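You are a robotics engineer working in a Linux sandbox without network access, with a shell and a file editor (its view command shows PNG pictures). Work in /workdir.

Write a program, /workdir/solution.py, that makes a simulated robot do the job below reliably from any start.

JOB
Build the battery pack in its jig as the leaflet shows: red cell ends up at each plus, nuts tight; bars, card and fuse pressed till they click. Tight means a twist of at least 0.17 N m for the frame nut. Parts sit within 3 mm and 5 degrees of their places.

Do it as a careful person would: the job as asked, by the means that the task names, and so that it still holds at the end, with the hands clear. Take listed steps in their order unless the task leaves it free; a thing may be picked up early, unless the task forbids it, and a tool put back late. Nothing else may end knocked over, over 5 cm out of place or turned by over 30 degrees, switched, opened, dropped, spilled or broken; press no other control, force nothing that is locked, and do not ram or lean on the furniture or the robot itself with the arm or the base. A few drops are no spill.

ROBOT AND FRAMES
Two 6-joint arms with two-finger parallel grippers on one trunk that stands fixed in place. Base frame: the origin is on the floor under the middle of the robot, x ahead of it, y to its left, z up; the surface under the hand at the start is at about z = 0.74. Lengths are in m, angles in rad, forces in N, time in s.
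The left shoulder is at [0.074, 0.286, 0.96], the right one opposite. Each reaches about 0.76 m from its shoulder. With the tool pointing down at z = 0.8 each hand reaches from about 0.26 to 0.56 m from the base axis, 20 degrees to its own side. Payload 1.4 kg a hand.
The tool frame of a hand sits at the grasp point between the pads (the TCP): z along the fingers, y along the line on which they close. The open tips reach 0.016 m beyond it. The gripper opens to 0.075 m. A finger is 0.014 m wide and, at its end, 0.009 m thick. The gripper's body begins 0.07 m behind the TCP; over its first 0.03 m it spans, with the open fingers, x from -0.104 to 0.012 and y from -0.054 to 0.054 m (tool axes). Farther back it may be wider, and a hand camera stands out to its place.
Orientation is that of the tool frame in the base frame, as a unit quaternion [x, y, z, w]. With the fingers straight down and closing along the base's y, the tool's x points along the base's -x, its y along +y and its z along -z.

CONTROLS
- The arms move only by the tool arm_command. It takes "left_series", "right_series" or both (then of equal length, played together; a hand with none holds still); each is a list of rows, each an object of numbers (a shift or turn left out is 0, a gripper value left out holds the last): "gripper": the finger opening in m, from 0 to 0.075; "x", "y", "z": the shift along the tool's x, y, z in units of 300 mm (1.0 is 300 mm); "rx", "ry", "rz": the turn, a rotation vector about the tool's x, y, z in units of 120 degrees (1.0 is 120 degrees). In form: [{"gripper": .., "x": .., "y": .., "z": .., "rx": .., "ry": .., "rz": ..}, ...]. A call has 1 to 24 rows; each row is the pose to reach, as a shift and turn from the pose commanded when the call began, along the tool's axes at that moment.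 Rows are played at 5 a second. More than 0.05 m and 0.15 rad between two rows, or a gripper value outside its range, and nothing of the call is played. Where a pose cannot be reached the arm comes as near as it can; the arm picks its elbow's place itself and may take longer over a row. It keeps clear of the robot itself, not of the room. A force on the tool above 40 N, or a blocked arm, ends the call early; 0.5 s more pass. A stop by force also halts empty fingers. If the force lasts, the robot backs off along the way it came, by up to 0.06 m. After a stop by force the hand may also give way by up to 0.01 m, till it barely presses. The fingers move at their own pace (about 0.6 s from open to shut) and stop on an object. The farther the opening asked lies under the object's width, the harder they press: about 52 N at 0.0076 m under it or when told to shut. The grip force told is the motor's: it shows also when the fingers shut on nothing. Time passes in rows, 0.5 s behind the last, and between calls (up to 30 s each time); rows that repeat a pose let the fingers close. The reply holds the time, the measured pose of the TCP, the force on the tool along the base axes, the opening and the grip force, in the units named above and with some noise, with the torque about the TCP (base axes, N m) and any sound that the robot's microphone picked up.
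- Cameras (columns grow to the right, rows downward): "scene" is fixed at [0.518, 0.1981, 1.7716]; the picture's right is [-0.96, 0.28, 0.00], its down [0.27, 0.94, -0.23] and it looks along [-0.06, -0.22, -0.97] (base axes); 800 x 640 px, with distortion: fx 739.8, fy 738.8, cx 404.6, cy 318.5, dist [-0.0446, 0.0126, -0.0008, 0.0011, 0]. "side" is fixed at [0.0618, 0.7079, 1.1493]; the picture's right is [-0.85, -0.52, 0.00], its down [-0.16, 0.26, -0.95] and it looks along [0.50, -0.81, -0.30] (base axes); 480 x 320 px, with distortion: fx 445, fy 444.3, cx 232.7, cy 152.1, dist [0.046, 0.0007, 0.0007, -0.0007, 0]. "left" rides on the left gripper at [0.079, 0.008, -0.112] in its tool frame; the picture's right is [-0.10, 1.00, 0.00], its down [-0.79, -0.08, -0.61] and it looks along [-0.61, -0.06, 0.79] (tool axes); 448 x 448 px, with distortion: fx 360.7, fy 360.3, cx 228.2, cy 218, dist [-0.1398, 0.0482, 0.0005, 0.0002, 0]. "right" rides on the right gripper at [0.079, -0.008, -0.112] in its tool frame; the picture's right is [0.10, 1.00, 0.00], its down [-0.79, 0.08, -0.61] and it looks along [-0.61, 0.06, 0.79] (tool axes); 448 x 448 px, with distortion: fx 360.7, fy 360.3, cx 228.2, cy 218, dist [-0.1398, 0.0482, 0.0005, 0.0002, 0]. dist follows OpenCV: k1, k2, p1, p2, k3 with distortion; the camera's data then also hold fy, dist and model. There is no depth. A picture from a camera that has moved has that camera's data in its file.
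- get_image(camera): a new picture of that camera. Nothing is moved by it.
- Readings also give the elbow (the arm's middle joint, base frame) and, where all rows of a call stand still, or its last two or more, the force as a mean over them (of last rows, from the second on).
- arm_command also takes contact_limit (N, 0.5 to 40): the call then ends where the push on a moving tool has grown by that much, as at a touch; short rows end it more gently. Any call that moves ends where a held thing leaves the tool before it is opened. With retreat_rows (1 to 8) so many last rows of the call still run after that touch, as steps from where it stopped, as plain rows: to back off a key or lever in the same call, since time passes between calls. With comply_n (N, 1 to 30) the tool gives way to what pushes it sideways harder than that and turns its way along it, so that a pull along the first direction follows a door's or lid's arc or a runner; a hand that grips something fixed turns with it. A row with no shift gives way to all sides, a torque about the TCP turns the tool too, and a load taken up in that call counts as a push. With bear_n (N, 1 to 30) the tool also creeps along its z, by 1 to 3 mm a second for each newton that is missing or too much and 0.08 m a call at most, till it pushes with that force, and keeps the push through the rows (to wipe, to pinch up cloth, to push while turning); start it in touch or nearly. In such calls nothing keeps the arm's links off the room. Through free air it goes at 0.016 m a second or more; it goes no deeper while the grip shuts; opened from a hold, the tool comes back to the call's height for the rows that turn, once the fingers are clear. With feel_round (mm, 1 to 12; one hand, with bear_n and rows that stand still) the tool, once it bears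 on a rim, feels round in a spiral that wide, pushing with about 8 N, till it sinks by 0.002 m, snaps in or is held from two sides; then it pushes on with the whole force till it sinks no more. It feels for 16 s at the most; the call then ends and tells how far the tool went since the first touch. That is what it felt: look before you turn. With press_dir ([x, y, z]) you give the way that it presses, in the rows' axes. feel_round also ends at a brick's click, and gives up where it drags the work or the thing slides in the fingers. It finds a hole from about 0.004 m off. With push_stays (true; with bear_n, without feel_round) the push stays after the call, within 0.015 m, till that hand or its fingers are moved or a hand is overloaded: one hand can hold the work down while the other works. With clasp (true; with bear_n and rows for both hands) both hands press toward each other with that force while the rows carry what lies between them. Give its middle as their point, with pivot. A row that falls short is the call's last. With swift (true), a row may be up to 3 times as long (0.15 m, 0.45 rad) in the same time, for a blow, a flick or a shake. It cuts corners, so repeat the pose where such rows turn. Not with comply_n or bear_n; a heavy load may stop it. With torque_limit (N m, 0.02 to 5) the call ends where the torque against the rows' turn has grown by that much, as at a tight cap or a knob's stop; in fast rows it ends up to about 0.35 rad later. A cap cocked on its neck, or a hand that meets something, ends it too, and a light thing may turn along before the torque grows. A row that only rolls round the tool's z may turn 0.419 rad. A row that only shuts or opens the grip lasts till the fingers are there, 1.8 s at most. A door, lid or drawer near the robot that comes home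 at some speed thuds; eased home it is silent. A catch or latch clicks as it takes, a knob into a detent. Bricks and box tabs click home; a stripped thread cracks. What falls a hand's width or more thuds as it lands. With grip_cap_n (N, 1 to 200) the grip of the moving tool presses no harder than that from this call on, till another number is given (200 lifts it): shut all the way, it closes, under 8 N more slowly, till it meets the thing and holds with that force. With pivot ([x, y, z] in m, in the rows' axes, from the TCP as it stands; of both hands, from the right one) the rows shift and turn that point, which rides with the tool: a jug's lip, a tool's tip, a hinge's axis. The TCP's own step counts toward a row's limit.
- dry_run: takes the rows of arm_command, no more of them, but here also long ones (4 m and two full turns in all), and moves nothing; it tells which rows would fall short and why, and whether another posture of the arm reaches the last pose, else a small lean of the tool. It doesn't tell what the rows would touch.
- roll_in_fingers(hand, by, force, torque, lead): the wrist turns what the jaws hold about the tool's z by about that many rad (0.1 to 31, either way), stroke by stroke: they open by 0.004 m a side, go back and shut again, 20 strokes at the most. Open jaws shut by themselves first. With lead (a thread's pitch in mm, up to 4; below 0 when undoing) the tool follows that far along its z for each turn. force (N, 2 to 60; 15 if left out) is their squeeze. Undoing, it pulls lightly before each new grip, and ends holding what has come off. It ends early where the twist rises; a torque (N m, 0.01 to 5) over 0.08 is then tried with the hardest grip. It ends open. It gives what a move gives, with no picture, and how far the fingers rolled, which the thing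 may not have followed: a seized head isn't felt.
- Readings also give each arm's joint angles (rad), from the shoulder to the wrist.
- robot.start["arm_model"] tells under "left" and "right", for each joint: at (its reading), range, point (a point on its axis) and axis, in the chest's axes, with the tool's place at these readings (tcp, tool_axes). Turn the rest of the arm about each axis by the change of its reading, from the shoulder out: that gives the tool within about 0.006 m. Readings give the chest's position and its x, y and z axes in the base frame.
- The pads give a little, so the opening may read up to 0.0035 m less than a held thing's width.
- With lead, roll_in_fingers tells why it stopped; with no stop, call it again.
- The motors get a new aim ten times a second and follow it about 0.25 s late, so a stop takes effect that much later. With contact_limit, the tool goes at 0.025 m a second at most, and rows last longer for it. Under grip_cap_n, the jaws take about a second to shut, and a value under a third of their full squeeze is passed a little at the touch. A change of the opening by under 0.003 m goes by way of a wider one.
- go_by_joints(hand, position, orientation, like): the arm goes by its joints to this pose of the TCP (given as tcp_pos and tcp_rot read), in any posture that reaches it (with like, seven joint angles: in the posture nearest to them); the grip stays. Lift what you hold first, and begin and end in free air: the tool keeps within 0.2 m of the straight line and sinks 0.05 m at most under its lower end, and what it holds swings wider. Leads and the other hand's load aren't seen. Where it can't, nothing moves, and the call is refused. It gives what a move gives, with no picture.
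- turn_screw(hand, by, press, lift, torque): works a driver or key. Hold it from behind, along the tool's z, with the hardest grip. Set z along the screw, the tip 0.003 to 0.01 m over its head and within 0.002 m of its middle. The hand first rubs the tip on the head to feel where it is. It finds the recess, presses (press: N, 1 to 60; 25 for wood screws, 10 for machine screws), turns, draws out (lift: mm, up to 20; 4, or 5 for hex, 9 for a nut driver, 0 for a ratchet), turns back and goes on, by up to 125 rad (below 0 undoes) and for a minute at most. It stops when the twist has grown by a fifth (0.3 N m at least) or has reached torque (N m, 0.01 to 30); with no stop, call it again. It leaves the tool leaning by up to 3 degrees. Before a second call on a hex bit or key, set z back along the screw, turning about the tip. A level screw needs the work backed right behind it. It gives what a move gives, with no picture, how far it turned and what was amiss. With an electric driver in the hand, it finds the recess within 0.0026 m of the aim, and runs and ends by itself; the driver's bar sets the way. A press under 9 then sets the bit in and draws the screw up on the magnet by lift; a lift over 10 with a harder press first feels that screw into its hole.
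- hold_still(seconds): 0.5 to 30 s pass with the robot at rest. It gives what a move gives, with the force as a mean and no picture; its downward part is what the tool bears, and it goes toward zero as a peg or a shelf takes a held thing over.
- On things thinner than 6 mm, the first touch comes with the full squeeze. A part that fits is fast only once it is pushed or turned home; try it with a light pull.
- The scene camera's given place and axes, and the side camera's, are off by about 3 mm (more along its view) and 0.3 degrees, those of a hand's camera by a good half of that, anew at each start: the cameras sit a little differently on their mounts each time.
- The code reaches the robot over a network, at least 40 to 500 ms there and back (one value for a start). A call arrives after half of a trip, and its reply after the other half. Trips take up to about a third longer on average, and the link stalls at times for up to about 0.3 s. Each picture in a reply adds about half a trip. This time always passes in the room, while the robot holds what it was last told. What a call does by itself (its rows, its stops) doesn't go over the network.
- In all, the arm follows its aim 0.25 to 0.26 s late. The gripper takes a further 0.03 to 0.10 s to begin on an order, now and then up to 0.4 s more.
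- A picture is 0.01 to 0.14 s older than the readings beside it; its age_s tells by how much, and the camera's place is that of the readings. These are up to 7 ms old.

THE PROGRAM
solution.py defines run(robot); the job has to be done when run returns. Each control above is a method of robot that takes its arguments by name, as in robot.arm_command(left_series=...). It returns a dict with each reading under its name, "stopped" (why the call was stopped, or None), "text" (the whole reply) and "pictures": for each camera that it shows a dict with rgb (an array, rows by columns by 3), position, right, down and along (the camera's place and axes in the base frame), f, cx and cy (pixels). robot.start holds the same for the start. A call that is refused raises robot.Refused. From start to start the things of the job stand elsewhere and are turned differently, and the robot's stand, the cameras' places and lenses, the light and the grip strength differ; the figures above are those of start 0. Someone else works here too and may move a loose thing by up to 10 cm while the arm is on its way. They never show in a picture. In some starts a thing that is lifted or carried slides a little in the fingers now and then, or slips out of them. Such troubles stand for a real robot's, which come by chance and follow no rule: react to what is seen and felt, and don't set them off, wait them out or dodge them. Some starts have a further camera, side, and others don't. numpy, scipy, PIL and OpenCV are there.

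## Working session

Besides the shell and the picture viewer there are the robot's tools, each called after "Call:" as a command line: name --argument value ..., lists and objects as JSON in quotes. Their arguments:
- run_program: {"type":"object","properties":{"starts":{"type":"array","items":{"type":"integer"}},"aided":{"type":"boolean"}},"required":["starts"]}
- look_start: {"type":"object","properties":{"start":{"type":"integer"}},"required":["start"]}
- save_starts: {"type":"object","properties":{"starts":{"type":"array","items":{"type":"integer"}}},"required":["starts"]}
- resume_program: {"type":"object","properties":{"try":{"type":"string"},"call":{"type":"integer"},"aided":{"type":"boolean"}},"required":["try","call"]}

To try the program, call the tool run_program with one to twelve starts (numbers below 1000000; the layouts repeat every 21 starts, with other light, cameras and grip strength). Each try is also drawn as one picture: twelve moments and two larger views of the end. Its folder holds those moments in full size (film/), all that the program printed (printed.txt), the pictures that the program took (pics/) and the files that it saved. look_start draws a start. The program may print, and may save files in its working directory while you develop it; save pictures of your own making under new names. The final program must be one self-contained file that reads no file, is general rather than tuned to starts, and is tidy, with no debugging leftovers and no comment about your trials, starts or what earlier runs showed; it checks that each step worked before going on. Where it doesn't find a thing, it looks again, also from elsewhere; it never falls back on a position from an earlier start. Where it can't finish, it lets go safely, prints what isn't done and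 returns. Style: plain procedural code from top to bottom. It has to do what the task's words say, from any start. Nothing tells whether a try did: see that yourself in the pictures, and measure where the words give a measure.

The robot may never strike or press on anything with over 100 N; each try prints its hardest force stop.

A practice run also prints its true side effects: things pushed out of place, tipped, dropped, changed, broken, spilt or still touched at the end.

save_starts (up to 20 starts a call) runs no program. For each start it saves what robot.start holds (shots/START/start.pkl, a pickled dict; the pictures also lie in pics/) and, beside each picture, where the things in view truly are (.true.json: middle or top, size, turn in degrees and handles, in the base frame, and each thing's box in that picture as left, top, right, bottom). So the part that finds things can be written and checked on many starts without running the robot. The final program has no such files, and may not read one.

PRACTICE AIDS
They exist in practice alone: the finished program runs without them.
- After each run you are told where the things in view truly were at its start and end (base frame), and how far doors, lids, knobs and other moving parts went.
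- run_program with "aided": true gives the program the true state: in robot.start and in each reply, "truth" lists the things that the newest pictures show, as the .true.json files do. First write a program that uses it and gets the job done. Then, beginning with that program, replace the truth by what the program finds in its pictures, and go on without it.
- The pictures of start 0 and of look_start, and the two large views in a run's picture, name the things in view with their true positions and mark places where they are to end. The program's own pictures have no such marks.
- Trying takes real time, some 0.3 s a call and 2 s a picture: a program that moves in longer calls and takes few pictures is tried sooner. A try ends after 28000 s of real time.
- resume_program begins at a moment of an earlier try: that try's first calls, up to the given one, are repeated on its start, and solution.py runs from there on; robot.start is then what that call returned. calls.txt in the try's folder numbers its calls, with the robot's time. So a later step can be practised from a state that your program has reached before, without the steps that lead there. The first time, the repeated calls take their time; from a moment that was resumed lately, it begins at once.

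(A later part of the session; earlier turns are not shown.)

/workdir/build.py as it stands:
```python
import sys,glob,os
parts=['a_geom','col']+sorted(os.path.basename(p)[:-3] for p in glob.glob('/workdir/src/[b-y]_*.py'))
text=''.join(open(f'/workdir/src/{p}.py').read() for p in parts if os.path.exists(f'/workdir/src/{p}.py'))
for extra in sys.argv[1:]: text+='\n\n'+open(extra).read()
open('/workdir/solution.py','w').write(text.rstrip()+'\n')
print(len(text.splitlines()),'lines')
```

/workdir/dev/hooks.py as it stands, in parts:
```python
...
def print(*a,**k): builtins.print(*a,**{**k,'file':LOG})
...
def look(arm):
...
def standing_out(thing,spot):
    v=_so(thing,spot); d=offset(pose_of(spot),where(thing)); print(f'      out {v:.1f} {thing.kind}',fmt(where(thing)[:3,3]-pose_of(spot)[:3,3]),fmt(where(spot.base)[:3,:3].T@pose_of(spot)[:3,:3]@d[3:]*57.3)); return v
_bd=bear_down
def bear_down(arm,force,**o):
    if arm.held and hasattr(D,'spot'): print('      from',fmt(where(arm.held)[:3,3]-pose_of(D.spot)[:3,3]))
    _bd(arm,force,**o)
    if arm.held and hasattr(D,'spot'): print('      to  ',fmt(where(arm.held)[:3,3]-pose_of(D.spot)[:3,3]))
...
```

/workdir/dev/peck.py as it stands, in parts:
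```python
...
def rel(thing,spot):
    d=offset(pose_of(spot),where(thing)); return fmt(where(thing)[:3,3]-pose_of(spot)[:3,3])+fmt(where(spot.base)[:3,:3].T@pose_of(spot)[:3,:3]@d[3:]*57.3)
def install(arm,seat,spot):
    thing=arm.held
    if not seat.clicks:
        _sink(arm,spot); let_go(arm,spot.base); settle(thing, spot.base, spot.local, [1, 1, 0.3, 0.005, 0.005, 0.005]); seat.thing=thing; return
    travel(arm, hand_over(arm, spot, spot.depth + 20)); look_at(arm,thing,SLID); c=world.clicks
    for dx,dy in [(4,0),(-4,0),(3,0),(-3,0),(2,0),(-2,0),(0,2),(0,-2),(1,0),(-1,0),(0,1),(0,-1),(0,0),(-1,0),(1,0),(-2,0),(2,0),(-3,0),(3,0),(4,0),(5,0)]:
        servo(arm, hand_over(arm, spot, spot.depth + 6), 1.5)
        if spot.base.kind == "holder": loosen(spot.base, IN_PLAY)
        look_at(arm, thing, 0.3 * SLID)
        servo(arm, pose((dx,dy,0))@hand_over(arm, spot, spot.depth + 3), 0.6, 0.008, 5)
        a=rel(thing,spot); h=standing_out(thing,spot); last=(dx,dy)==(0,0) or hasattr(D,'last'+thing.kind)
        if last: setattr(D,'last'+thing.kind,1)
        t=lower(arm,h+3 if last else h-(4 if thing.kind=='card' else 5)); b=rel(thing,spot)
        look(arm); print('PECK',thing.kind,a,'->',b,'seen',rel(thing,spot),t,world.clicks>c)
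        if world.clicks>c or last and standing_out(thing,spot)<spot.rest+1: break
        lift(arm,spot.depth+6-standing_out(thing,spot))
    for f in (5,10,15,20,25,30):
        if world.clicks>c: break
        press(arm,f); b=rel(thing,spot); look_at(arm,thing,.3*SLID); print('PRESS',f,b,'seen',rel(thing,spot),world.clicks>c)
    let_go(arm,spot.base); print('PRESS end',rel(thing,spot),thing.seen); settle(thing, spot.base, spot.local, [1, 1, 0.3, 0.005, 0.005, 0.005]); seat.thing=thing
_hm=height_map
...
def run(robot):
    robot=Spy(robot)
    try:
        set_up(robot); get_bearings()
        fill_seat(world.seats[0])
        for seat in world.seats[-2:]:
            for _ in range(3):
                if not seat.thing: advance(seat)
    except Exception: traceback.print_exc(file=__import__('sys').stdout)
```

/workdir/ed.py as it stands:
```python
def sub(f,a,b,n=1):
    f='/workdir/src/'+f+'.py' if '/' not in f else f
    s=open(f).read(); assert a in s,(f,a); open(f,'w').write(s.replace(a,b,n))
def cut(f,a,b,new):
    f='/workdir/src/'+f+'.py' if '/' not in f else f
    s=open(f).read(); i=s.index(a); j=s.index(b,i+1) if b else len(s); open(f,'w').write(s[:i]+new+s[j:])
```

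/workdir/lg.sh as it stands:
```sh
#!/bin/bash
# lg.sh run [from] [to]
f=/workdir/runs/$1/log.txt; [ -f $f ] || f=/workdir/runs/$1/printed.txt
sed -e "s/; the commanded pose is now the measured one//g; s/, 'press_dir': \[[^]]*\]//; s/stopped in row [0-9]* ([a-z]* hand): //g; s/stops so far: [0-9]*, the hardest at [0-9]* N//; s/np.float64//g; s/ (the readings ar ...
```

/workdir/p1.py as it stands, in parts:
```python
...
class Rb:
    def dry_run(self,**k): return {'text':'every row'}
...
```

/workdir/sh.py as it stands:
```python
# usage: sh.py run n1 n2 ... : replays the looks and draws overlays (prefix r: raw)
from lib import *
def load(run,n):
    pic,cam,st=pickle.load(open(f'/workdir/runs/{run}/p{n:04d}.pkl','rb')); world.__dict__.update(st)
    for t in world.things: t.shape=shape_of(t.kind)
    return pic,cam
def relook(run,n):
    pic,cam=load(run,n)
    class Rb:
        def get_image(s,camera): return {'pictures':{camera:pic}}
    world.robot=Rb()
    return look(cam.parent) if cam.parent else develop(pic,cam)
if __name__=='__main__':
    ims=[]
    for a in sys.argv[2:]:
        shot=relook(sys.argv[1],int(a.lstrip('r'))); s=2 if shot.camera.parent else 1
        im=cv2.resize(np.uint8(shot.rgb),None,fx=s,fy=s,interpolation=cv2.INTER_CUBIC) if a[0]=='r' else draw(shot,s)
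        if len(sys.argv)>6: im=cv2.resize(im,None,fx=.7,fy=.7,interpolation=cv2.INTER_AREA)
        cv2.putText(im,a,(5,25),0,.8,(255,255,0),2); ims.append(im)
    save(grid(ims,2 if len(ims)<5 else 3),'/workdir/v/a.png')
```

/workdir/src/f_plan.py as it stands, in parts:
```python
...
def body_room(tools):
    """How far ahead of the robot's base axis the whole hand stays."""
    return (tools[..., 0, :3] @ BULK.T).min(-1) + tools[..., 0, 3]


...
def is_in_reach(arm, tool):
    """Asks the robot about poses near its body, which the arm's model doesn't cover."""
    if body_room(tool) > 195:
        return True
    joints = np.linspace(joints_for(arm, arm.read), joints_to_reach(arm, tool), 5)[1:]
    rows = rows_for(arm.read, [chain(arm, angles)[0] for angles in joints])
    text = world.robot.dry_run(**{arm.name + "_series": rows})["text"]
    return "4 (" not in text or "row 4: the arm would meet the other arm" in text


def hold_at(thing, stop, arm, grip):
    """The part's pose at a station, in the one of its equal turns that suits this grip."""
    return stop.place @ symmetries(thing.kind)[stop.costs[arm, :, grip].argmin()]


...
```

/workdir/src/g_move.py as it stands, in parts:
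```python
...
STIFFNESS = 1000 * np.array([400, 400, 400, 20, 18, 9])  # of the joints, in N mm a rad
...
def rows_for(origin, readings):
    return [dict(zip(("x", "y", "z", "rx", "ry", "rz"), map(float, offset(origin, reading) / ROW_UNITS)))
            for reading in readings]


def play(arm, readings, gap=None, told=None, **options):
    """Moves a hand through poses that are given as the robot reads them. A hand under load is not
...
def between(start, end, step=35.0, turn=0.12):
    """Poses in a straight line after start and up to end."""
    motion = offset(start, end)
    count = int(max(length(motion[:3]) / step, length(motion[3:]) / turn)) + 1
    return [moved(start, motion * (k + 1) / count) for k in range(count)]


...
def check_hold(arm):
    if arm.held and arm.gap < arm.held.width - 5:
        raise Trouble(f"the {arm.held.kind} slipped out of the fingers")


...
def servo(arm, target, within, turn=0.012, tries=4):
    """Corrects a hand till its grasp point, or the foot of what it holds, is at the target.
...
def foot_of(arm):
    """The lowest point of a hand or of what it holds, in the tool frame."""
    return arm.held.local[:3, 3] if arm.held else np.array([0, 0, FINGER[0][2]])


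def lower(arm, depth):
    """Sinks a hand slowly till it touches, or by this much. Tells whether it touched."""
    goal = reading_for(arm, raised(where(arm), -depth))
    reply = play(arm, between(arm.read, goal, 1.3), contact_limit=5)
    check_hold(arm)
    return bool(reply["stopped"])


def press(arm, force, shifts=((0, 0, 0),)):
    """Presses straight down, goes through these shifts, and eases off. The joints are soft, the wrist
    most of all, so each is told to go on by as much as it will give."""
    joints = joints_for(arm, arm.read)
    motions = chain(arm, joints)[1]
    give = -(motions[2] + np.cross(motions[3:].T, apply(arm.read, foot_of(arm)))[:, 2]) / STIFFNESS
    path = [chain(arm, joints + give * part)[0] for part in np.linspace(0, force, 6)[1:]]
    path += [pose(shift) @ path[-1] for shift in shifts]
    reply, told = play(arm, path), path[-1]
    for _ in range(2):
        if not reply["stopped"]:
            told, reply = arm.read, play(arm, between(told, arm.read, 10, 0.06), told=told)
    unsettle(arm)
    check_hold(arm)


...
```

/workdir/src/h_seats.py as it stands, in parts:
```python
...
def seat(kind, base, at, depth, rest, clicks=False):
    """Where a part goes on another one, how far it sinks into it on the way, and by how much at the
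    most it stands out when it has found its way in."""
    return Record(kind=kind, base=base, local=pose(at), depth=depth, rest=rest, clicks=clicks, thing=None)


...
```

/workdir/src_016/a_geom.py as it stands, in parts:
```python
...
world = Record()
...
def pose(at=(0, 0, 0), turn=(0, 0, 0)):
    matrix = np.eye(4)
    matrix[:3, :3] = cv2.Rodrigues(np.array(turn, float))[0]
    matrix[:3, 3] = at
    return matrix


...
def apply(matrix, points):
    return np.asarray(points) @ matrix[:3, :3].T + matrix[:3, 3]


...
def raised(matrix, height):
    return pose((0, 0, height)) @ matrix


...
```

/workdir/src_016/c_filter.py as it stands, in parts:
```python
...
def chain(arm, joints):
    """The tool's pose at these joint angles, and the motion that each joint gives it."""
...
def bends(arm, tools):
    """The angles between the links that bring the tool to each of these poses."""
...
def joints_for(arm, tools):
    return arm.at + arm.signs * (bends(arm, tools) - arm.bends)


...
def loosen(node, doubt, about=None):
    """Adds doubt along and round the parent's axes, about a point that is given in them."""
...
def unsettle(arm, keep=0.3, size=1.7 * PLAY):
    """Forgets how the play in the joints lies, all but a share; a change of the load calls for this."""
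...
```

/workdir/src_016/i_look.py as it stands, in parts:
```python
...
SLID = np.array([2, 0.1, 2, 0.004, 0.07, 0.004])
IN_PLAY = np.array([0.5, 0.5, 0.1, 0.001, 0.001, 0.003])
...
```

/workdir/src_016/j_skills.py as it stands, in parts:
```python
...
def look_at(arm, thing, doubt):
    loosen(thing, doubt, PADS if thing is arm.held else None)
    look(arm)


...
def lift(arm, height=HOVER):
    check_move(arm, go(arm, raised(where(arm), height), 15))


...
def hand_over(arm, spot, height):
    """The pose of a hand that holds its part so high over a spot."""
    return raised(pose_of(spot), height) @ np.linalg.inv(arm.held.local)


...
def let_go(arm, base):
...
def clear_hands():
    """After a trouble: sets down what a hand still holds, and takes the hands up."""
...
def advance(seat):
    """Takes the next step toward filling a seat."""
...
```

```bash
cd /workdir; for k in 21 23 26 28; do echo == $k; ./lg.sh 018_start$k | grep "PECK\|PRESS\|PICK\|DRAG\|LOSE" | cut -c1-150 | sed 's/^PECK //'| head -42; done
```

```text
== 21
PICK holder left at[529.5 73.8 739.5] cost 1.1 legs 1 pitch 23/23 pad[0.0 0 11.0]
PICK card right at[559.7 -365.0 743.8] cost 2.1 legs 1 pitch 36/37 pad[0.0 0 30.0]
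card [4.4 0.2 16.2][0.1 -0.3 -0.1] -> [7.2 1.3 13.7][0.3 -1.1 0] seen [6.9 1.8 14.1][0.4 -1.3 0.1] True False
card [-3.2 0.7 16.2][0.3 -0.3 -0.4] -> [-2.9 -0.2 13.5][0.3 -0.4 -0.4] seen [-3.5 0.6 13.9][0.4 -0.4 -0.3] True False
card [3.2 -0.2 14.9][-0.4 0 0.2] -> [5.8 1.3 13.3][-0.1 -0.7 0.2] seen [6.3 1.2 13.7][0.1 -1.1 0.1] True False
card [-2.5 0.9 15.7][0.1 -0.1 0.1] -> [-1.1 2.3 12.7][0.2 -0.5 0] seen [-0.9 2.4 13.1][0.4 -0.6 0] True False
card [2.4 -0.1 15.7][0.0 0.1 -0.3] -> [5.5 1.7 13.1][0.2 -0.7 -0.3] seen [6.5 0.9 13.6][0.3 -1.1 -0.4] True False
card [-1.9 0.1 15.5][0.1 0.1 -0.1] -> [-0.6 -0.4 5.2][0.4 -0.1 -0.6] seen [-0.9 0.1 6.0][0.5 0 -0.4] False False
card [-0.4 1.9 15.4][-0.3 0.2 0.3] -> [0.8 2.2 12.9][-0.3 -0.2 0.3] seen [1.2 2.3 13.5][-0.1 -0.5 0.2] True False
card [-1.2 -2.6 14.8][-0.3 0.1 0] -> [0.2 -2.2 12.9][-0.2 -0.2 -0.1] seen [1.0 -3.4 13.7][-0.1 -0.4 -0.3] True False
card [1.4 -0.4 15.7][-0.1 0.2 0.1] -> [2.2 0.2 13.2][-0.1 -0.1 0.1] seen [1.4 1.3 13.6][0.2 0.2 0.2] True False
card [-1.5 -0.1 15.3][-0.2 0.2 0.4] -> [-0.2 -0.2 12.6][-0.4 0.3 0.3] seen [-0.1 -0.1 13.1][-0.2 0.4 0.1] True False
card [-0.2 1.3 15.4][0.1 0.1 -0.1] -> [1.6 0.7 13.2][-0.1 -0.2 -0.3] seen [1.7 1.2 13.6][0.1 0.1 -0.3] True False
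card [-1.5 -2.0 14.8][0.0 0.4 0] -> [-0.5 -0.5 6.5][0.5 0.2 -0.5] seen [-0.8 -0.2 6.3][0.7 0.5 -0.4] True False
card [0.5 -0.2 15.6][-0.4 0.1 0] -> [-0.6 -0.6 11.5][-0.5 0.1 0.1] seen [-1.0 -0.1 12.0][-0.4 0.4 0.1] True False
card [-0.6 -0.1 15.9][0.0 -0.2 0.1] -> [-0.2 0.4 11.9][-0.1 -0.3 0.1] seen [-0.1 -0.1 13.1][0.1 -0.3 0] True False
card [0.8 -0.2 15.4][0.1 0.1 -0.1] -> [3.5 -0.4 13.0][0.2 -0.5 -0.3] seen [2.8 0.1 13.4][0.4 0.5 -0.2] True False
card [-2.3 0.5 15.5][-0.2 -0.2 0.3] -> [-2.0 0.4 13.1][-0.4 -0.2 0.2] seen [-1.8 0.2 13.2][-0.2 -0.3 0.2] True False
card [2.1 -0.3 15.7][0 0 -0.1] -> [3.2 0.3 15.5][0 -0.5 -0.1] seen [2.7 -0.3 14.1][0.2 -1.8 -0.5] True False
card [-3.0 0.1 16.5][-0.1 0 0.3] -> [-2.9 -0.5 12.7][-0.3 0.2 0.1] seen [-3.0 -0.1 13.5][0.1 0.4 0.1] True False
card [2.8 0 15.1][-0.1 -0.1 0.3] -> [5.9 0.2 13.3][-0.1 -1.0 0.1] seen [6.8 -1.4 13.8][0 -1.3 -0.2] True False
card [4.0 0.2 14.8][0.0 0.4 -0.1] -> [8.4 1.8 13.8][0.5 -0.6 -0.2] seen [7.4 3.6 14.1][0.6 -0.6 0] True False
card [4.8 0.2 15.5][0 0.2 -0.1] -> [8.5 1.0 13.5][0.3 -0.7 -0.3] seen [8.7 0.8 13.8][0.4 -0.8 -0.3] True False
PRESS 5 [-0.7 -4.7 13.6][-0.7 1.1 -0.1] seen [-0.6 -4.9 13.5][-0.7 1.0 -0.2] False
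PRESS 10 [-0.3 -3.6 12.8][-0.9 1.1 0] seen [-0.1 -4.3 13.5][-0.7 0.9 -0.2] False
PRESS 15 [1.3 -5.5 12.4][-1.7 1.2 0] seen [0.2 -4.4 13.0][-1.6 1.1 0.2] False
PRESS 20 [5.9 -2.6 13.1][-1.3 0.6 0.5] seen [6.0 -1.8 13.6][-1.1 0.6 0.5] False
PRESS 25 [9.7 -1.1 12.7][-0.4 -0.1 0] seen [8.8 -0.6 13.4][-0.3 -0.2 0.1] False
PRESS 30 [12.0 -0.8 12.9][-0.4 -0.8 -0.1] seen [11.1 -0.2 13.4][-0.3 -0.5 0] False
PRESS end [11.1 -0.2 13.4][-0.3 -0.5 0] False
PICK fuse right at[471.4 -253.9 742.4] cost 15.6 legs 2 pitch 8/8 pad[-5.5 0 22.0]
PICK fuse right at[360.5 -305.2 742.1] cost 6.4 legs 1 pitch -22/67 pad[-5.5 0 22.0]
fuse [3.8 -0.1 14.0][0.1 -0.1 0] -> [3.9 -0.9 6.6][0.2 -0.2 -0.1] seen [2.8 -0.2 7.1][0.3 -0.6 0.2] True False
fuse [-4.2 0.3 13.8][-0.2 0.3 0] -> [-1.4 1.0 12.9][0.5 -1.3 -0.8] seen [-1.5 0.4 13.9][0.6 -1.7 -1.0] True False
fuse [2.9 0 13.8][0 0.1 0.1] -> [3.5 0.4 9.3][0.5 -0.4 0] seen [3.8 0.3 9.7][0.5 -0.7 -0.1] True False
fuse [-3.1 0.4 13.6][0.2 0.2 0.1] -> [-1.8 1.0 11.5][0.4 -0.5 -0.4] seen [-1.0 0.4 11.9][0.4 -0.7 -0.4] True False
fuse [2.0 -0.4 12.7][0.2 0.3 -0.2] -> [4.0 0.4 10.7][0.5 -0.2 -0.2] seen [4.6 0.4 11.1][0.7 -0.1 -0.3] True False
fuse [-2.2 0.2 14.5][-0.1 0.2 0.2] -> [-0.9 0.1 11.0][0.2 -0.3 0] seen [-1.7 0.3 11.6][0.2 -0.3 0.1] True False
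fuse [0.8 1.2 13.7][-0.2 0.1 0] -> [2.9 2.1 11.0][0.1 -0.6 -0.3] seen [2.3 2.1 11.2][0.0 -0.7 -0.1] True False
fuse [0.3 -2.1 14.4][0.1 0.1 0.2] -> [1.6 -1.0 11.2][0.4 -0.6 -0.2] seen [1.2 -1.9 11.6][0.4 -0.5 -0.1] True False
fuse [1.2 0.5 14.2][0.1 0.2 0] -> [2.3 0.1 11.3][0.1 -0.3 -0.5] seen [1.9 -0.1 11.4][0.0 -0.4 -0.4] True False
fuse [-1.5 0.1 13.7][-0.4 0.1 0.1] -> [-0.9 0.3 11.3][-0.2 -0.3 -0.1] seen [-1.1 -0.2 11.7][-0.2 -0.4 -0.1] True False
== 23
PICK holder left at[485.6 225.4 733.3] cost 0.2 legs 1 pitch 7/8 pad[0 0 11.0]
PICK card right at[502.8 -230.9 737.5] cost 2.1 legs 1 pitch 34/38 pad[0.0 0 30.0]
card [4.2 0.1 15.8][0 -0.2 -0.1] -> [7.0 0.5 13.8][-0.1 -0.9 -0.3] seen [6.5 0.5 13.8][-0.1 -0.9 -0.1] True False
card [-4.2 -0.2 15.7][0 -0.2 0.3] -> [-4.9 -0.6 12.7][-0.2 -0.2 0.4] seen [-4.7 -0.6 13.5][-0.2 -0.2 0.3] True False
card [3.0 0.2 15.0][-0.1 0 0] -> [5.3 0.7 13.4][-0.1 -0.6 -0.1] seen [4.9 0.6 13.6][-0.2 -0.7 0.1] True False
card [-3.0 -0.2 15.0][-0.1 0.2 -0.1] -> [-2.8 -0.8 12.6][-0.3 -0.2 -0.2] seen [-3.6 0.4 13.5][-0.2 0 0.1] True False
card [2.1 0.2 14.9][-0.1 -0.1 -0.3] -> [3.0 -0.2 13.1][0 -0.2 -0.1] seen [2.6 0.1 13.5][0.0 0.7 -0.2] True False
card [-1.6 -0.3 15.6][0 -0.2 -0.1] -> [-0.4 -0.7 6.3][-0.2 -0.4 -0.4] seen [-1.2 0.1 7.3][0 -0.2 -0.2] False False
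card [0.1 2.2 15.8][0.1 0.1 0.1] -> [0.3 1.6 13.0][0.1 0 0.1] seen [1.0 1.5 13.4][0.1 -0.4 0] True False
card [0.1 -2.0 15.8][-0.2 -0.1 -0.1] -> [-0.2 -2.2 12.0][-0.1 -0.1 -0.2] seen [-1.1 -1.1 12.7][-0.1 0.4 0] True False
card [1.0 0.4 15.8][0 -0.1 -0.1] -> [2.7 0.8 13.2][0.4 -0.6 -0.2] seen [3.0 0.6 13.6][0.4 -0.1 -0.4] True False
card [-1.1 -0.2 15.8][0.1 0.1 0.2] -> [-1.1 -0.2 4.9][0.1 0.1 -0.3] seen [-1.3 -0.1 6.2][0.2 0.3 -0.2] False False
card [-0.1 1.4 15.8][0.0 0 0.1] -> [-1.7 -0.7 11.3][-0.3 0.2 0.1] seen [-1.8 -0.6 11.8][-0.3 0.4 0] True False
card [-0.1 -1.4 15.4][0.0 0 0] -> [2.0 0.4 12.9][0.4 -0.5 0] seen [2.3 0.2 13.7][0.4 0.3 -0.2] True False
card [-0.1 -0.2 14.9][0.1 0 0] -> [-0.3 -0.5 2.1][0.6 -0.1 -0.6] seen [-0.7 0 2.5][0.6 0 -0.5] True False
PRESS 5 [-1.8 0.9 1.9][0.5 -0.1 -0.1] seen [-0.2 -0.2 2.4][0.5 -0.5 -0.4] False
PRESS 10 [-1.0 0.3 0.5][0.3 -0.7 -0.2] seen [0.0 -0.4 0.9][0.3 -1.0 -0.4] False
PRESS 15 [-1.0 0.7 -0.3][0.1 -1.4 -0.2] seen [0 -0.7 -0.3][0 -1.0 -0.3] False
PRESS 20 [1.5 0 0][0.1 -1.2 -0.4] seen [0.2 -0.3 -0.4][0 -1.1 -0.2] False
PRESS 25 [2.2 -0.2 0.2][0.3 -1.3 -0.3] seen [0.1 0.1 -0.4][0.2 -1.3 -0.2] False
PRESS 30 [2.2 0.1 0.4][0.5 -1.6 -0.3] seen [0.3 0.1 -0.3][0.5 -1.5 0] False
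PRESS end [2.7 0.1 5.0][-7.6 1.1 1.3] True
PICK fuse right at[451.2 -242.0 737.2] cost 16.5 legs 2 pitch 7/8 pad[-5.5 0 22.0]
PICK fuse right at[328.9 -294.1 737.6] cost 7.8 legs 1 pitch -31/59 pad[-5.5 0 22.0]
== 26
PICK holder left at[447.4 95.3 739.6] cost 0.4 legs 1 pitch 15/15 pad[0.0 0 11.0]
PICK card right at[492.7 -363.3 744.4] cost 3.2 legs 1 pitch 27/30 pad[-6.0 0 30.0]
card [3.9 0.5 15.4][0 -0.2 -0.2] -> [5.5 0.9 13.8][0.1 -0.5 -0.2] seen [5.7 1.2 13.1][0.2 -0.7 -0.2] True False
card [-4.2 0.5 16.1][0.0 0 -0.1] -> [-2.1 1.5 13.2][0.2 -0.4 -0.2] seen [-1.8 0.5 12.8][0.2 -0.4 -0.2] True False
card [3.3 -0.2 16.4][0.1 0 0.1] -> [4.5 0.5 13.1][0.0 0 0] seen [4.5 -0.2 12.7][0.0 0.7 0] True False
card [-2.7 0.4 15.6][-0.1 -0.1 0.1] -> [-1.3 0.3 12.6][0.2 -0.6 0] seen [-2.0 1.2 12.6][0.2 -0.7 0.3] True False
card [1.7 0.2 15.4][0.0 0.2 0.2] -> [4.0 1.7 12.6][0.3 -0.4 0.1] seen [4.3 0.2 12.7][0.3 0.5 -0.2] True False
card [-2.3 -0.1 15.7][0 -0.1 0] -> [-1.5 0 12.8][0 -0.1 0] seen [-1.6 0.2 12.6][0 -0.2 0.3] True False
card [-0.2 1.8 15.8][-0.1 0 -0.1] -> [-0.3 1.5 10.7][-0.2 0 -0.2] seen [-0.4 0.3 10.4][-0.3 0.3 -0.1] True False
card [0.3 -1.7 15.5][0.1 0.1 -0.4] -> [1.1 -1.3 12.5][0.1 0 -0.4] seen [0.9 -1.6 12.5][0.1 0 -0.2] True False
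card [0.9 -0.4 16.1][-0.2 -0.1 -0.2] -> [0 0 10.8][-0.4 0.3 0] seen [-0.3 0.2 10.5][-0.4 0.6 0.2] True False
card [-1.0 0.5 15.4][-0.1 0.2 0.2] -> [0.1 0.7 5.0][0.0 0 0.2] seen [0.0 0.6 5.5][0 0.2 0.2] False False
card [0.1 1.1 15.1][-0.3 0.1 0.1] -> [0.0 1.4 11.9][-0.3 0.1 0.1] seen [0.5 0.7 11.8][-0.1 0.3 0] True False
card [-0.8 -2.0 14.3][-0.2 0.1 -0.1] -> [0.3 -0.9 6.3][0.2 -0.2 -0.2] seen [0.1 -0.5 6.4][0.2 0 0] False False
card [0.3 0.6 15.9][-0.2 0 0] -> [-0.2 1.1 2.4][-0.1 0 0.1] seen [0.7 0 2.0][0 0.1 0] True False
PRESS 5 [0.4 0 1.7][0 0 -0.1] seen [0.2 -0.1 1.5][0.1 1.1 0] False
PRESS 10 [-0.2 0 1.0][0.3 0.9 -0.1] seen [-0.3 -0.2 0.5][0.3 2.2 -0.1] False
PRESS 15 [-1.9 0.3 -0.7][0.5 2.4 -0.2] seen [-2.1 -0.6 -0.6][0.6 3.2 -0.2] False
PRESS 20 [-0.6 -1.1 0.6][0.3 2.3 -0.5] seen [-2.0 -0.3 -0.1][0.4 3.2 -0.2] True
PRESS end [-1.4 0.4 -0.3][0.1 3.4 -0.2] True
PICK fuse right at[347.4 -300.0 744.2] cost 10.3 legs 1 pitch -23/67 pad[-5.5 0 22.0]
fuse [3.9 -0.3 13.3][0.1 0.3 0] -> [4.7 0.2 10.9][0.2 0.2 0.1] seen [4.9 -0.1 10.9][0.1 -0.2 0.2] True False
fuse [-4.2 -0.5 13.7][0 0.1 0.2] -> [-2.0 -0.5 12.0][-0.1 -0.6 -0.4] seen [-2.9 -0.5 11.3][-0.1 -0.5 -0.1] True False
fuse [3.2 -0.1 13.8][0.1 0 -0.1] -> [3.8 0.9 7.9][0.8 -0.3 -0.2] seen [4.3 1.0 7.6][0.8 -0.5 0.1] True False
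fuse [-3.5 -0.5 13.2][-0.2 0.3 -0.1] -> [-3.2 -0.6 11.3][-0.1 0.1 -0.3] seen [-3.4 0.1 11.3][-0.1 0.3 -0.1] True False
fuse [1.8 -0.2 14.1][-0.2 0 -0.2] -> [2.9 -0.5 12.2][-0.4 -0.4 -0.4] seen [1.7 -1.2 11.4][-0.4 0 -0.1] True False
fuse [-2.0 0.6 13.9][0.0 0.1 0] -> [-0.1 0.7 11.6][0.2 -0.3 -0.2] seen [-0.1 1.0 11.5][0.2 -0.5 0] True False
fuse [-0.5 1.9 14.0][0.1 0.3 0] -> [1.3 1.4 11.5][0.0 -0.6 -0.4] seen [1.8 1.6 11.3][0.1 -1.2 -0.2] True False
fuse [-0.4 -2.1 14.6][-0.2 0.1 0.2] -> [0.9 -1.1 11.3][0.2 -0.3 0] seen [1.1 -0.9 11.3][0.2 0 0.1] True False
fuse [0.8 0.7 13.4][-0.1 0.2 0.2] -> [2.0 0.4 11.6][-0.1 -0.3 -0.1] seen [2.3 0.6 11.4][-0.1 -0.1 0] True False
fuse [-0.9 0.4 13.5][0.0 0.2 0] -> [-0.8 1.0 11.8][0.1 0.1 0.1] seen [-0.6 0.9 11.5][0.1 0.1 0.1] True False
fuse [0.0 1.5 13.4][-0.1 0 -0.1] -> [1.2 1.2 11.4][0 -0.5 -0.4] seen [2.0 1.1 11.4][0.1 -1.0 -0.3] True False
fuse [0.3 -1.4 13.7][-0.3 0.3 0] -> [1.9 -0.9 11.6][-0.2 -0.3 -0.2] seen [2.3 -1.0 11.4][-0.2 -0.1 -0.2] True False
fuse [0.6 0 14.1][0.0 0.1 0] -> [2.3 -0.3 11.9][0.2 -0.6 -0.4] seen [2.4 -0.7 11.5][0.2 -0.2 -0.3] True False
fuse [-0.2 0.8 13.7][0.0 0.1 0.1] -> [-0.1 0.1 11.7][0.2 -0.1 -0.1] seen [-0.1 0.8 11.5][0.2 -0.2 0.1] True False
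fuse [0.9 -0.2 13.4][-0.2 0 0] -> [3.2 0.3 10.6][0.2 -1.1 -0.5] seen [4.7 0.3 10.2][0.3 -1.9 -0.5] True False
fuse [-1.3 1.0 14.1][0.2 -0.1 -0.3] -> [1.3 1.3 12.2][0.8 -1.2 -0.7] seen [1.3 0.1 11.7][0.7 -1.3 -0.6] True False
fuse [1.5 0.4 13.5][-0.3 0.1 0.5] -> [3.7 0.5 10.7][0.4 -0.6 0.1] seen [4.8 0.2 10.4][0.4 -1.2 0.1] True False
fuse [-2.6 -0.2 13.6][-0.2 0.2 0] -> [-1.2 0.9 12.1][0.2 -0.3 -0.2] seen [-1.2 1.0 11.5][0.2 -0.3 -0.1] True False
fuse [2.6 -0.1 13.9][0 0.1 0.1] -> [4.8 1.4 11.0][0.1 -0.3 -0.1] seen [5.0 0.8 10.3][0.2 -0.1 0] True False
fuse [3.8 0.4 14.5][0.2 -0.1 0.1] -> [6.6 0.2 10.8][0.2 -0.8 -0.2] seen [7.2 -0.1 10.1][0.2 -0.6 -0.4] True False
fuse [4.5 0 13.5][-0.2 0.3 0.1] -> [6.1 1.1 11.2][0.1 -0.5 -0.1] seen [5.3 1.1 10.8][0.1 -0.2 0.1] True False
== 28
PICK holder left at[462.9 145.9 737.4] cost 0.4 legs 1 pitch 15/15 pad[0 0 11.0]
PICK card right at[490.2 -314.6 741.8] cost 2.2 legs 1 pitch 36/37 pad[0 0 30.0]
card [4.0 -0.4 15.3][-0.1 0 -0.1] -> [4.9 -0.4 13.9][-0.1 -0.2 0] seen [4.0 0.8 13.6][0 -0.2 0.4] True False
card [-4.0 0.3 15.2][0.1 0.3 -0.3] -> [-2.9 0.4 13.3][0.1 0 -0.3] seen [-3.0 0.3 13.5][0.1 -0.1 -0.3] True False
card [2.8 0.5 15.9][-0.1 0 -0.1] -> [3.7 1.2 13.1][-0.1 -0.1 -0.2] seen [3.8 0.9 13.4][0 0.1 -0.2] True False
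card [-2.6 0.5 15.4][-0.1 0 0] -> [-2.3 0.4 13.1][-0.1 -0.2 -0.1] seen [-2.3 0.5 13.2][0 -0.2 0] True False
card [2.2 0.2 16.1][0.0 0 0.2] -> [4.4 0.9 13.1][0 -0.3 0.3] seen [4.2 0.9 13.5][0.1 -0.3 0.4] True False
card [-1.9 0.3 16.1][0.2 0 -0.2] -> [-1.0 0.6 5.4][0.3 -0.1 -0.2] seen [-1.1 0.2 5.6][0.4 0.3 -0.2] False False
card [0.2 2.1 15.7][-0.1 -0.2 -0.1] -> [-0.5 1.1 12.6][-0.3 0 0] seen [-0.5 0.6 12.8][-0.3 0.4 -0.2] True False
card [0.2 -1.4 15.6][0.1 0.2 0.2] -> [0.6 -1.7 12.7][0.1 -0.1 0.1] seen [0 -1.4 13.3][0.2 0.3 0.3] True False
card [0.8 0.3 15.3][0 -0.1 0.3] -> [1.6 -0.3 12.9][-0.1 -0.2 0.1] seen [0.8 0.4 13.3][0.0 0 0.3] True False
card [-0.5 0 15.6][0.0 0.1 -0.1] -> [-0.3 -0.8 6.5][0.1 -0.1 -0.3] seen [-1.0 0.1 7.0][0.3 0.3 -0.1] False False
card [0.1 1.5 15.9][-0.2 0.1 0.1] -> [-1.4 0.1 11.7][-0.6 0.2 0.2] seen [-1.6 -0.2 12.0][-0.5 0.6 0] True False
card [-0.1 -1.3 15.8][0.0 -0.1 0] -> [1.2 -0.7 12.7][0.1 -0.2 -0.3] seen [1.1 -0.2 13.3][0.3 -0.3 -0.1] True False
card [0.3 0.5 16.1][0.2 0.1 0.1] -> [1.0 1.6 13.5][0.3 -0.4 0.1] seen [0.8 1.5 13.5][0.3 -0.2 0.2] True False
card [0 1.7 17.1][0.4 -0.3 0.1] -> [0.1 1.3 12.9][0.3 -0.3 0] seen [-0.8 1.7 13.0][0.4 0.3 0] True False
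card [0.6 -0.3 15.7][0.2 0 -0.2] -> [1.6 0 13.1][0.2 -0.2 -0.1] seen [1.3 0.3 13.3][0.3 -0.2 -0.1] True False
card [-2.7 -0.9 14.9][-0.3 0 0.2] -> [-1.3 0 11.3][-0.1 -0.4 0.2] seen [-1.5 0.1 11.5][0.0 -0.1 0.2] True False
card [1.8 0.2 15.3][-0.1 0.3 -0.1] -> [3.9 0.4 13.1][0.0 -0.3 -0.2] seen [3.8 0.6 13.3][0.1 -0.2 -0.2] True False
card [-3.2 -0.4 15.5][-0.1 0 0] -> [-2.3 -0.2 13.2][-0.2 -0.1 -0.1] seen [-2.7 0.9 13.4][-0.1 0.3 0.1] True False
card [2.3 -0.6 15.1][-0.1 0.2 -0.1] -> [3.9 0 13.5][0.0 -0.3 -0.2] seen [4.1 -0.4 13.5][0.1 -0.2 -0.1] True False
card [4.0 -0.2 15.8][-0.1 0.2 0] -> [6.5 0 12.9][-0.1 -0.3 -0.2] seen [5.5 1.6 13.4][0.1 -0.4 0.2] True False
card [5.3 0.5 15.5][-0.1 0.1 -0.2] -> [8.7 0.4 13.4][0.2 -0.6 -0.3] seen [7.8 1.7 13.5][0.3 -0.6 0] True False
PRESS 5 [-0.9 -0.9 14.0][-0.4 1.6 0.5] seen [-2.4 -1.0 13.6][-0.5 3.3 0.6] False
PRESS 10 [-2.7 0.2 14.2][-0.2 4.4 0.3] seen [-3.7 0.6 14.2][-0.2 6.0 0.5] False
PRESS 15 [-4.4 1.9 13.7][-0.7 6.7 0.5] seen [-3.9 1.3 14.2][-0.6 6.8 0.4] False
PRESS 20 [-3.7 -0.5 12.9][-0.2 7.0 -0.1] seen [-4.6 0.5 13.2][-0.2 6.6 0.1] False
PRESS 25 [-2.3 0.6 12.6][-0.5 6.6 -0.2] seen [-3.2 1.1 13.2][-0.4 7.1 0] False
PRESS 30 [-2.1 1.0 12.8][-0.6 6.3 -0.4] seen [-2.6 1.2 13.1][-0.5 6.4 -0.2] False
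PRESS end [-2.6 1.2 13.1][-0.5 6.4 -0.2] False
DRAG fuse right [409.2 -130.5 741.9] shift [0 -100.0 0] z [ 0.17  0.   -0.98] x [-0.98  0.   -0.17]
PICK fuse right at[412.7 -220.5 742.0] cost 17.6 legs 2 pitch 15/15 pad[-5.5 0 22.0]
LOSE fuse [412.7 -220.5 742.1]
LOSE fuse [412.7 -220.5 742.1]
```

```bash
cd /workdir; W=140 ./lg.sh 018_start23 | grep -B5 "PRESS \(15\|30\|end\)" | cut -c1-150;  W=140 ./lg.sh 018_start26 | grep -B5 "PRESS \(20\)" | cut -c1-150 | head -8; W=230 ./lg.sh 018_start26 | grep -A22 "PICK fuse"
```

```text
PRESS 10 [-1.0 0.3 0.5][0.3 -0.7 -0.2] seen [0.0 -0.4 0.9][0.3 -1.0 -0.4] False
  175 t301 r n6 d[-17.4 -15.3 -16.9] got[-1.4 -0.1 -3.4] F[1.0 1.8 5.3] gap58.2   right hand out of reach, approached as far as the arm can:
  176 t303 r n3 d[15.2 13.9 15.7] got[1.2 0.4 1.8] F[-0.6 -2.6 1.0] gap58.2  
  177 t304 r n1 d[1.2 0.4 1.8] got[-0.2 0.2 0.2] F[0.1 -0.3 1.2] gap58.2  
  178 look r hand [-0.9 -1.3 0.7 0.2 0.1 0.1] card 0.79/0.75[-0.2 0 0 0 0.2 0]
PRESS 15 [-1.0 0.7 -0.3][0.1 -1.4 -0.2] seen [0 -0.7 -0.3][0 -1.0 -0.3] False
--
PRESS 25 [2.2 -0.2 0.2][0.3 -1.3 -0.3] seen [0.1 0.1 -0.4][0.2 -1.3 -0.2] False
  187 t318 r n6 d[-36.0 -31.7 -32.0] got[-3.2 -1.1 -6.1] F[-3.2 1.6 17.9] gap58.2   right hand out of reach, approached as far as the arm ca
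  188 t321 r n6 d[29.3 25.3 34.4] got[3.7 0.8 5.1] F[-5.0 -0.1 3.9] gap58.2  
  189 t322 r n1 d[3.6 0.7 5.2] got[0.1 0.2 0.9] F[-5.1 -2.0 -1.6] gap58.2  
  190 look r hand [1.8 0.1 -0.5 -0.1 0.3 -0.2] card 0.81/0.75[0.0 0 0 0 -0.1 0]
PRESS 30 [2.2 0.1 0.4][0.5 -1.6 -0.3] seen [0.3 0.1 -0.3][0.5 -1.5 0] False
  191 t324 r n3 d[0 0 0] got[8.2 5.1 6.0] F[-1.0 -1.6 -1.1] gap65.8  
  192 t326 r n4 d[0.3 -0.4 40.6] got[5.1 6.1 44.7] F[0.5 0.5 -1.2] gap65.4  
  193 look r hand [0.4 -0.5 -1.6 -0.1 0 -0.1] card 0.68/0.88[2.4 0 5.3 -8.1 2.6 1.4]
PRESS end [2.7 0.1 5.0][-7.6 1.1 1.3] True
PRESS 15 [-1.9 0.3 -0.7][0.5 2.4 -0.2] seen [-2.1 -0.6 -0.6][0.6 3.2 -0.2] False
  174 t258 r n6 d[-27.0 -14.3 -16.2] got[-2.5 0.3 -1.8] F[0.6 1.3 10.1] gap58.5   right hand out of reach, approached as far as the arm can:
  175 t259 r n4 d[22.9 13.3 17.8] got[3.0 -0.9 2.4] F[-1.6 0.4 3.0] gap58.5  
  176 t260 r n1 d[2.9 -0.9 2.5] got[0.6 -0.2 0.5] F[0.1 0.9 -2.2] gap58.5  
  177 look r hand [1.0 0.7 0 -0.2 0.1 -0.2] holder!! 0.24/0.55 card 0.75/0.64[-0.5 0 -0.1 0 0.9 0]
PRESS 20 [-0.6 -1.1 0.6][0.3 2.3 -0.5] seen [-2.0 -0.3 -0.1][0.4 3.2 -0.2] True
--
PRESS 15 [-2.7 -1.5 18.8][-1.7 0.8 0.7] seen [-1.7 -2.3 18.5][-1.7 0.4 0.6] False
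PICK fuse right at[347.4 -300.0 744.2] cost 10.3 legs 1 pitch -23/67 pad[-5.5 0 22.0]
  183 t270 r n15 d[34.4 -205.1 -54.2] got[34.6 -205.5 -49.7] F[-0.2 -0.5 0.6] gap42.5  
  184 look r hand [-1.2 -0.7 0.2 0.1 -0.2 0] fuse 0.77/0.87[0.0 0.4 -0.5 0.4 0 0]
  185 t272 r n4 d[-1.4 1.7 -23.5] got[-2.4 1.1 -23.1] F[-1.1 0 0.6] gap42.5  
  186 look r hand [0.1 1.2 0 0.1 0 -0.3] 
  187 t274 r n4 d[0.6 -0.7 -20.7] got[-0.2 0.8 -20.8] F[-2.3 0.5 3.5] gap42.5  
  188 t275 r n2 d[0.9 -1.3 0] got[0.2 -1.5 0.2] F[-3.4 1.1 1.3] gap42.5  
  189 t277 r n3 d[0 0 0] got[-0.7 -0.4 -0.2] F[-1.0 0.3 2.8] gap27.5  
  190 t278 r n4 d[0.2 0 40.3] got[2.4 -0.7 36.2] F[2.9 -0.7 -1.6] gap27.5  
  191 t285 r n24 d[-45.3 288.2 76.1] got[-45.7 288.1 77.9] F[0.0 0.5 0.5] gap27.5  
  192 t286 r n3 d[-0.6 0.7 -39.4] got[-1.5 0.2 -39.2] F[-0.2 -0.1 2.0] gap27.5  
  193 look r hand [-2.1 -1.1 1.7 0.3 -0.3 0.1] card 0.85/0.75[0.6 -0.2 0.5 -0.1 0 0] fuse 0.88/0.82[1.8 0.1 -0.1 0 -5.5 0.1]
  194 t288 r n3 d[0.1 2.9 -16.2] got[1.6 4.7 -13.4] F[-0.3 -1.5 1.2] gap27.5  
  195 t289 r n2 d[-1.0 -1.9 -2.4] got[-1.8 -2.5 -4.0] F[-0.1 -1.2 -1.3] gap27.5  
  196 t290 r n2 d[1.0 0.6 1.7] got[1.3 -0.1 0.9] F[0.1 0.1 -2.9] gap27.5  
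  197 look r hand [1.2 -0.1 0.1 0 -0.1 -0.1] holder 0.88/0.32[0.1 -0.7 -0.2 0 -0.1 -0.1] fuse 0.87/0.70[0.2 0 0.3 -0.1 -0.6 0]
  198 t292 r n2 d[4.4 0.4 -1.5] got[4.6 0.5 1.1] F[-1.4 -0.8 0.5] gap27.5  
  199 t293 r n2 d[0 -0.5 -2.5] got[-0.3 -0.3 -2.4] F[-1.0 0.7 1.6] gap27.5  
  200 t294 r n2 d[0.3 -0.2 0] got[0.1 0.4 -0.5] F[-0.7 1.0 -1.7] gap27.5  
  201 t295 r n2 d[0.3 -0.8 0.6] got[0.6 -1.5 -0.2] F[-0.7 1.4 -1.5] gap27.5  
  202 t296 r n2 d[-0.2 0.7 0.7] got[-0.3 0.5 0.1] F[0.0 0.1 -1.5] gap27.5  
      out 13.3 fuse [3.9 -0.3 13.3] [0.1 0.3 0]
  203 t298 r n7 d[-0.1 0.2 -8.4] got[0.7 0.4 -2.4] F[-1.3 0.8 0.4] gap27.5 {'contact_limit': 5} the force on the tool changed by as much as was asked; the commanded pose now lies on the row's line, as far along as the tool got the
```

```bash
cd /workdir; grep -h "out of reach" runs/018_start*/log.txt | cut -c1-420 | awk 'NR%5==1' | head -6; cat > q2.py <<'E'
from sh import *
for run,n in (('018_start23',178),('018_start26',177),('018_start26',197)):
    pic,cam=load(run,n); a=cam.parent; q=joints_for(a,a.read)
    print(run,q,a.limits.round(2).tolist(),a.read[:3,3],body_room(a.read), bends(a,a.read)*57.3)
    mo=chain(a,q)[1]; give=-(mo[2]+np.cross(mo[3:].T,apply(a.read,foot_of(a)))[:,2])/STIFFNESS; print(give*20, body_room(chain(a,q+give*20)[0]))
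E
python q2.py
```

```text
  175 t301 arm_ r n6 d[-17.4 -15.3 -16.9] got[-1.4 -0.1 -3.4] F[1.0 1.8 5.3] gap58.2   right hand out of reach, approached as far as the arm can: row 5 (row 5: the arm would meet the robot's body; short by 0.003 m and 0.017 rad)
  213 t308 arm_ r n2 d[0.1 -0.0 5.6] got[-0.6 -0.1 0.8] F[0.6 1.1 -1.5] gap27.5   right hand out of reach, approached as far as the arm can: row 1 (row 1: the arm would meet the robot's body; short by 0.005 m and 0.0 rad)
018_start23 [1.03 0.56 1.95 0.14 2.12 0.95] [[-2.58, -1.54, 0.03, -1.54, 0.03, -2.06], [3.02, 2.06, 3.05, 1.54, 3.11, 2.06]] [334.43  48.02 801.83] 176.1256512079728 [ 59.13  32.07  98.15  21.95 -31.75  54.37]
[-0.    0.02  0.01  0.09 -0.06 -0.01] 156.84102046563643
018_start26 [ 0.73  0.23  2.43 -0.05  1.97  0.61] [[-2.58, -1.54, 0.03, -1.54, 0.03, -2.06], [3.02, 2.06, 3.05, 1.54, 3.11, 2.06]] [ 336.1  -107.83  803.35] 179.94912926316596 [ 41.81  13.4  125.54  11.12 -22.64  34.74]
[-0.    0.02  0.01  0.1  -0.05 -0.  ] 157.77233406500042
018_start26 [ 1.09  0.44  2.4  -0.43  2.46  0.74] [[-2.58, -1.54, 0.03, -1.54, 0.03, -2.06], [3.02, 2.06, 3.05, 1.54, 3.11, 2.06]] [328.61 -20.93 810.6 ] 152.11339509591366 [ 62.66  25.08 124.05 -10.86 -50.95  42.16]
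[-0.    0.02  0.01  0.12 -0.1  -0.  ] 143.90737524518812
```

```bash
cd /workdir; python - <<'E'
from ed import *
cut('g_move','def press(','def bear_down','''def is_allowed(arm, readings):
    """Asks the robot if it would go to the last of these poses, and not stop short of its own body."""
    text = world.robot.dry_run(**{arm.name + "_series": rows_for(arm.read, readings)})["text"]
    return f"{len(readings)} (" not in text or f"row {len(readings)}: the arm would meet the other arm" in text


def press(arm, force, shifts=((0, 0, 0),)):
    """Presses straight down, goes through these shifts, and eases off. The joints are soft, the wrist most
    of all, so each is told to go on by as much as it will give, as far as the robot allows that."""
    joints = joints_for(arm, arm.read)
    motions = chain(arm, joints)[1]
    levers = -(motions[2] + np.cross(motions[3:].T, apply(arm.read, foot_of(arm)))[:, 2])
    for share in (1, 0.7, 0.4, 0.2, 0):
        loaded = raised(chain(arm, joints + share * force * levers / STIFFNESS)[0], (share - 1) * force / 1.4)
        if is_allowed(arm, [pose(np.min(shifts, 0)) @ loaded]):
            break
    path = between(arm.read, loaded, 5, 0.04) + [pose(shift) @ loaded for shift in shifts]
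    reply, told = play(arm, path), path[-1]
    for _ in range(2):
        if not reply["stopped"]:
            told, reply = arm.read, play(arm, between(told, arm.read, 10, 0.06), told=told)
    unsettle(arm)
    check_hold(arm)


''')
cut('f_plan','    rows = rows_for(arm.read, [chain','def hold_at','''    return is_allowed(arm, [chain(arm, angles)[0] for angles in joints])


''')
cut('/workdir/dev/peck.py','    for dx,dy in','    let_go(arm,spot.base); print','''    card=thing.kind=='card'; x0=-.8 if card else 3.5
    trials=[(2,0,3),(-2,0,3),(0,2,3),(0,-2,3),(3.5,0,3),(-3.5,0,3),(2,0,5),(-2,0,5),(0,2,5),(0,-2,5),(3.5,0,5),(-3.5,0,5)]
    for i,(dx,dy,f) in enumerate(trials+[(0,0,4)]*5):
        servo(arm, hand_over(arm, spot, spot.depth + 6), 1.5)
        if spot.base.kind == "holder": loosen(spot.base, IN_PLAY)
        look_at(arm, thing, 0.3 * SLID)
        servo(arm, pose((x0+dx,dy,0))@hand_over(arm, spot, spot.depth + 3), 0.6, 0.008, 5)
        a=rel(thing,spot); h=standing_out(thing,spot); last=i>=len(trials)
        t=lower(arm,h-6); b=rel(thing,spot).split(']')[0]; s=''
        if standing_out(thing,spot)>9:
            k=np.arange(22); r=1.5+k*.16; press(arm,f,np.c_[r*np.cos(k*.8),r*np.sin(k*.8),0*k]); s=rel(thing,spot).split(']')[0]
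        if last: lower(arm,standing_out(thing,spot)+3)
        look(arm); print('PECK',thing.kind,dx,dy,f,a.split(']')[0],'->',b,s,'seen',rel(thing,spot),world.clicks>c)
        if world.clicks>c or last and standing_out(thing,spot)<spot.rest+1: break
        lift(arm,spot.depth+6-standing_out(thing,spot))
    for f,dx,dy in ((4,0,0),(8,0,0),(12,0,0),(12,4,0),(12,-4,0),(12,8,0),(12,-8,0),(12,0,6),(12,0,-6),(20,0,0),(20,6,0),(20,-6,0),(30,0,0),(30,8,0),(30,-8,0)):
        if world.clicks>c: break
        press(arm,f,np.outer([0,.5,1,1],(dx,dy,0))); b=rel(thing,spot); look_at(arm,thing,.3*SLID); print('PRESS',f,dx,dy,b,'seen',rel(thing,spot),world.clicks>c)
''')
sub('/workdir/dev/peck.py',"if not seat.thing: advance(seat)","""try:
                    if not seat.thing: advance(seat)
                except Trouble as e: print('TROUBLE',e); clear_hands()""")
E
python build.py dev/hooks.py dev/peck.py; W=200 ./lg.sh 018_start23 | grep -A12 "PICK fuse" | tail -12; python sh.py 018_start23 $(W=200 ./lg.sh 018_start23 | grep " look " | tail -1 | awk '{print $1}') 
```

```text
1942 lines
  204 look r hand [-2.1 3.7 -0.2 -0.6 -0.5 0.2] fuse 0.91/0.79[-1.6 0 -1.0 0 2.0 -0.1]
  205 t352 r n3 d[-4.0 -2.0 -18.7] got[-2.5 -3.0 -17.8] F[-1.0 0.8 0.8] gap27.5  
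  206 look r hand [-0.3 -0.1 0.5 -0.1 0 0.2] fuse 0.90/0.82[0.0 0 -0.1 0 -0.1 0]
  207 t354 r n2 d[-1.1 1.6 -5.4] got[0.4 1.5 -5.1] F[-1.1 -0.7 1.0] gap27.5  
--
PICK fuse right at[328.9 -294.1 737.6] cost 7.8 legs 1 pitch -31/59 pad[-5.5 0 22.0]
  213 t366 r n24 d[-12.2 4.8 -1.5] got[-12.8 5.3 -1.0] F[-0.1 0.4 0.7] gap34.8  
  214 t367 r n3 d[0 -0.5 -2.9] got[0.5 -1.0 -3.1] F[0.7 -0.1 1.5] gap34.8  
  215 look r hand [0.1 -0.5 -1.5 0.2 0.3 0.6] fuse 0.70/0.78[0.6 1.0 -0.3 -0.3 0.1 0]
  216 t370 r n4 d[0.7 -1.1 -22.2] got[1.0 -2.6 -21.1] F[0.2 0.4 1.0] gap34.8  
  217 look r hand [-0.8 0.2 -0.8 -0.1 0 -0.1] fuse 0.75/0.79[0.3 0.4 0.2 -0.3 0.1 -0.1]
  218 t372 r n4 d[-0.2 0.1 -21.6] got[1.9 -3.3 -6.2] F[-2.6 1.7 7.1] gap36.1  FORCE 46 N  FORCE 46 N
```

Call:
run_program --starts '[21,23,26,44]'

```text
start 21: the program ran to its end; ended at 496 s after 329 calls; force stops 0; side effects: none; picture: runs/019_start21/film.png
truly, at the start (base frame, m): 
truly, at the end (base frame, m):

start 23: the program ran to its end; ended at 806 s after 521 calls; force stops 0; side effects: none; picture: runs/019_start23/film.png
truly, at the start (base frame, m): 
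truly, at the end (base frame, m):

start 26: the program ran to its end; ended at 722 s after 532 calls; force stops 0; side effects: none; picture: runs/019_start26/film.png
truly, at the start (base frame, m): 
truly, at the end (base frame, m):

start 44: the program ran to its end; ended at 487 s after 355 calls; force stops 4, the hardest at 43 N; side effects: none; picture: runs/019_start44/film.png
truly, at the start (base frame, m): 
truly, at the end (base frame, m):
```

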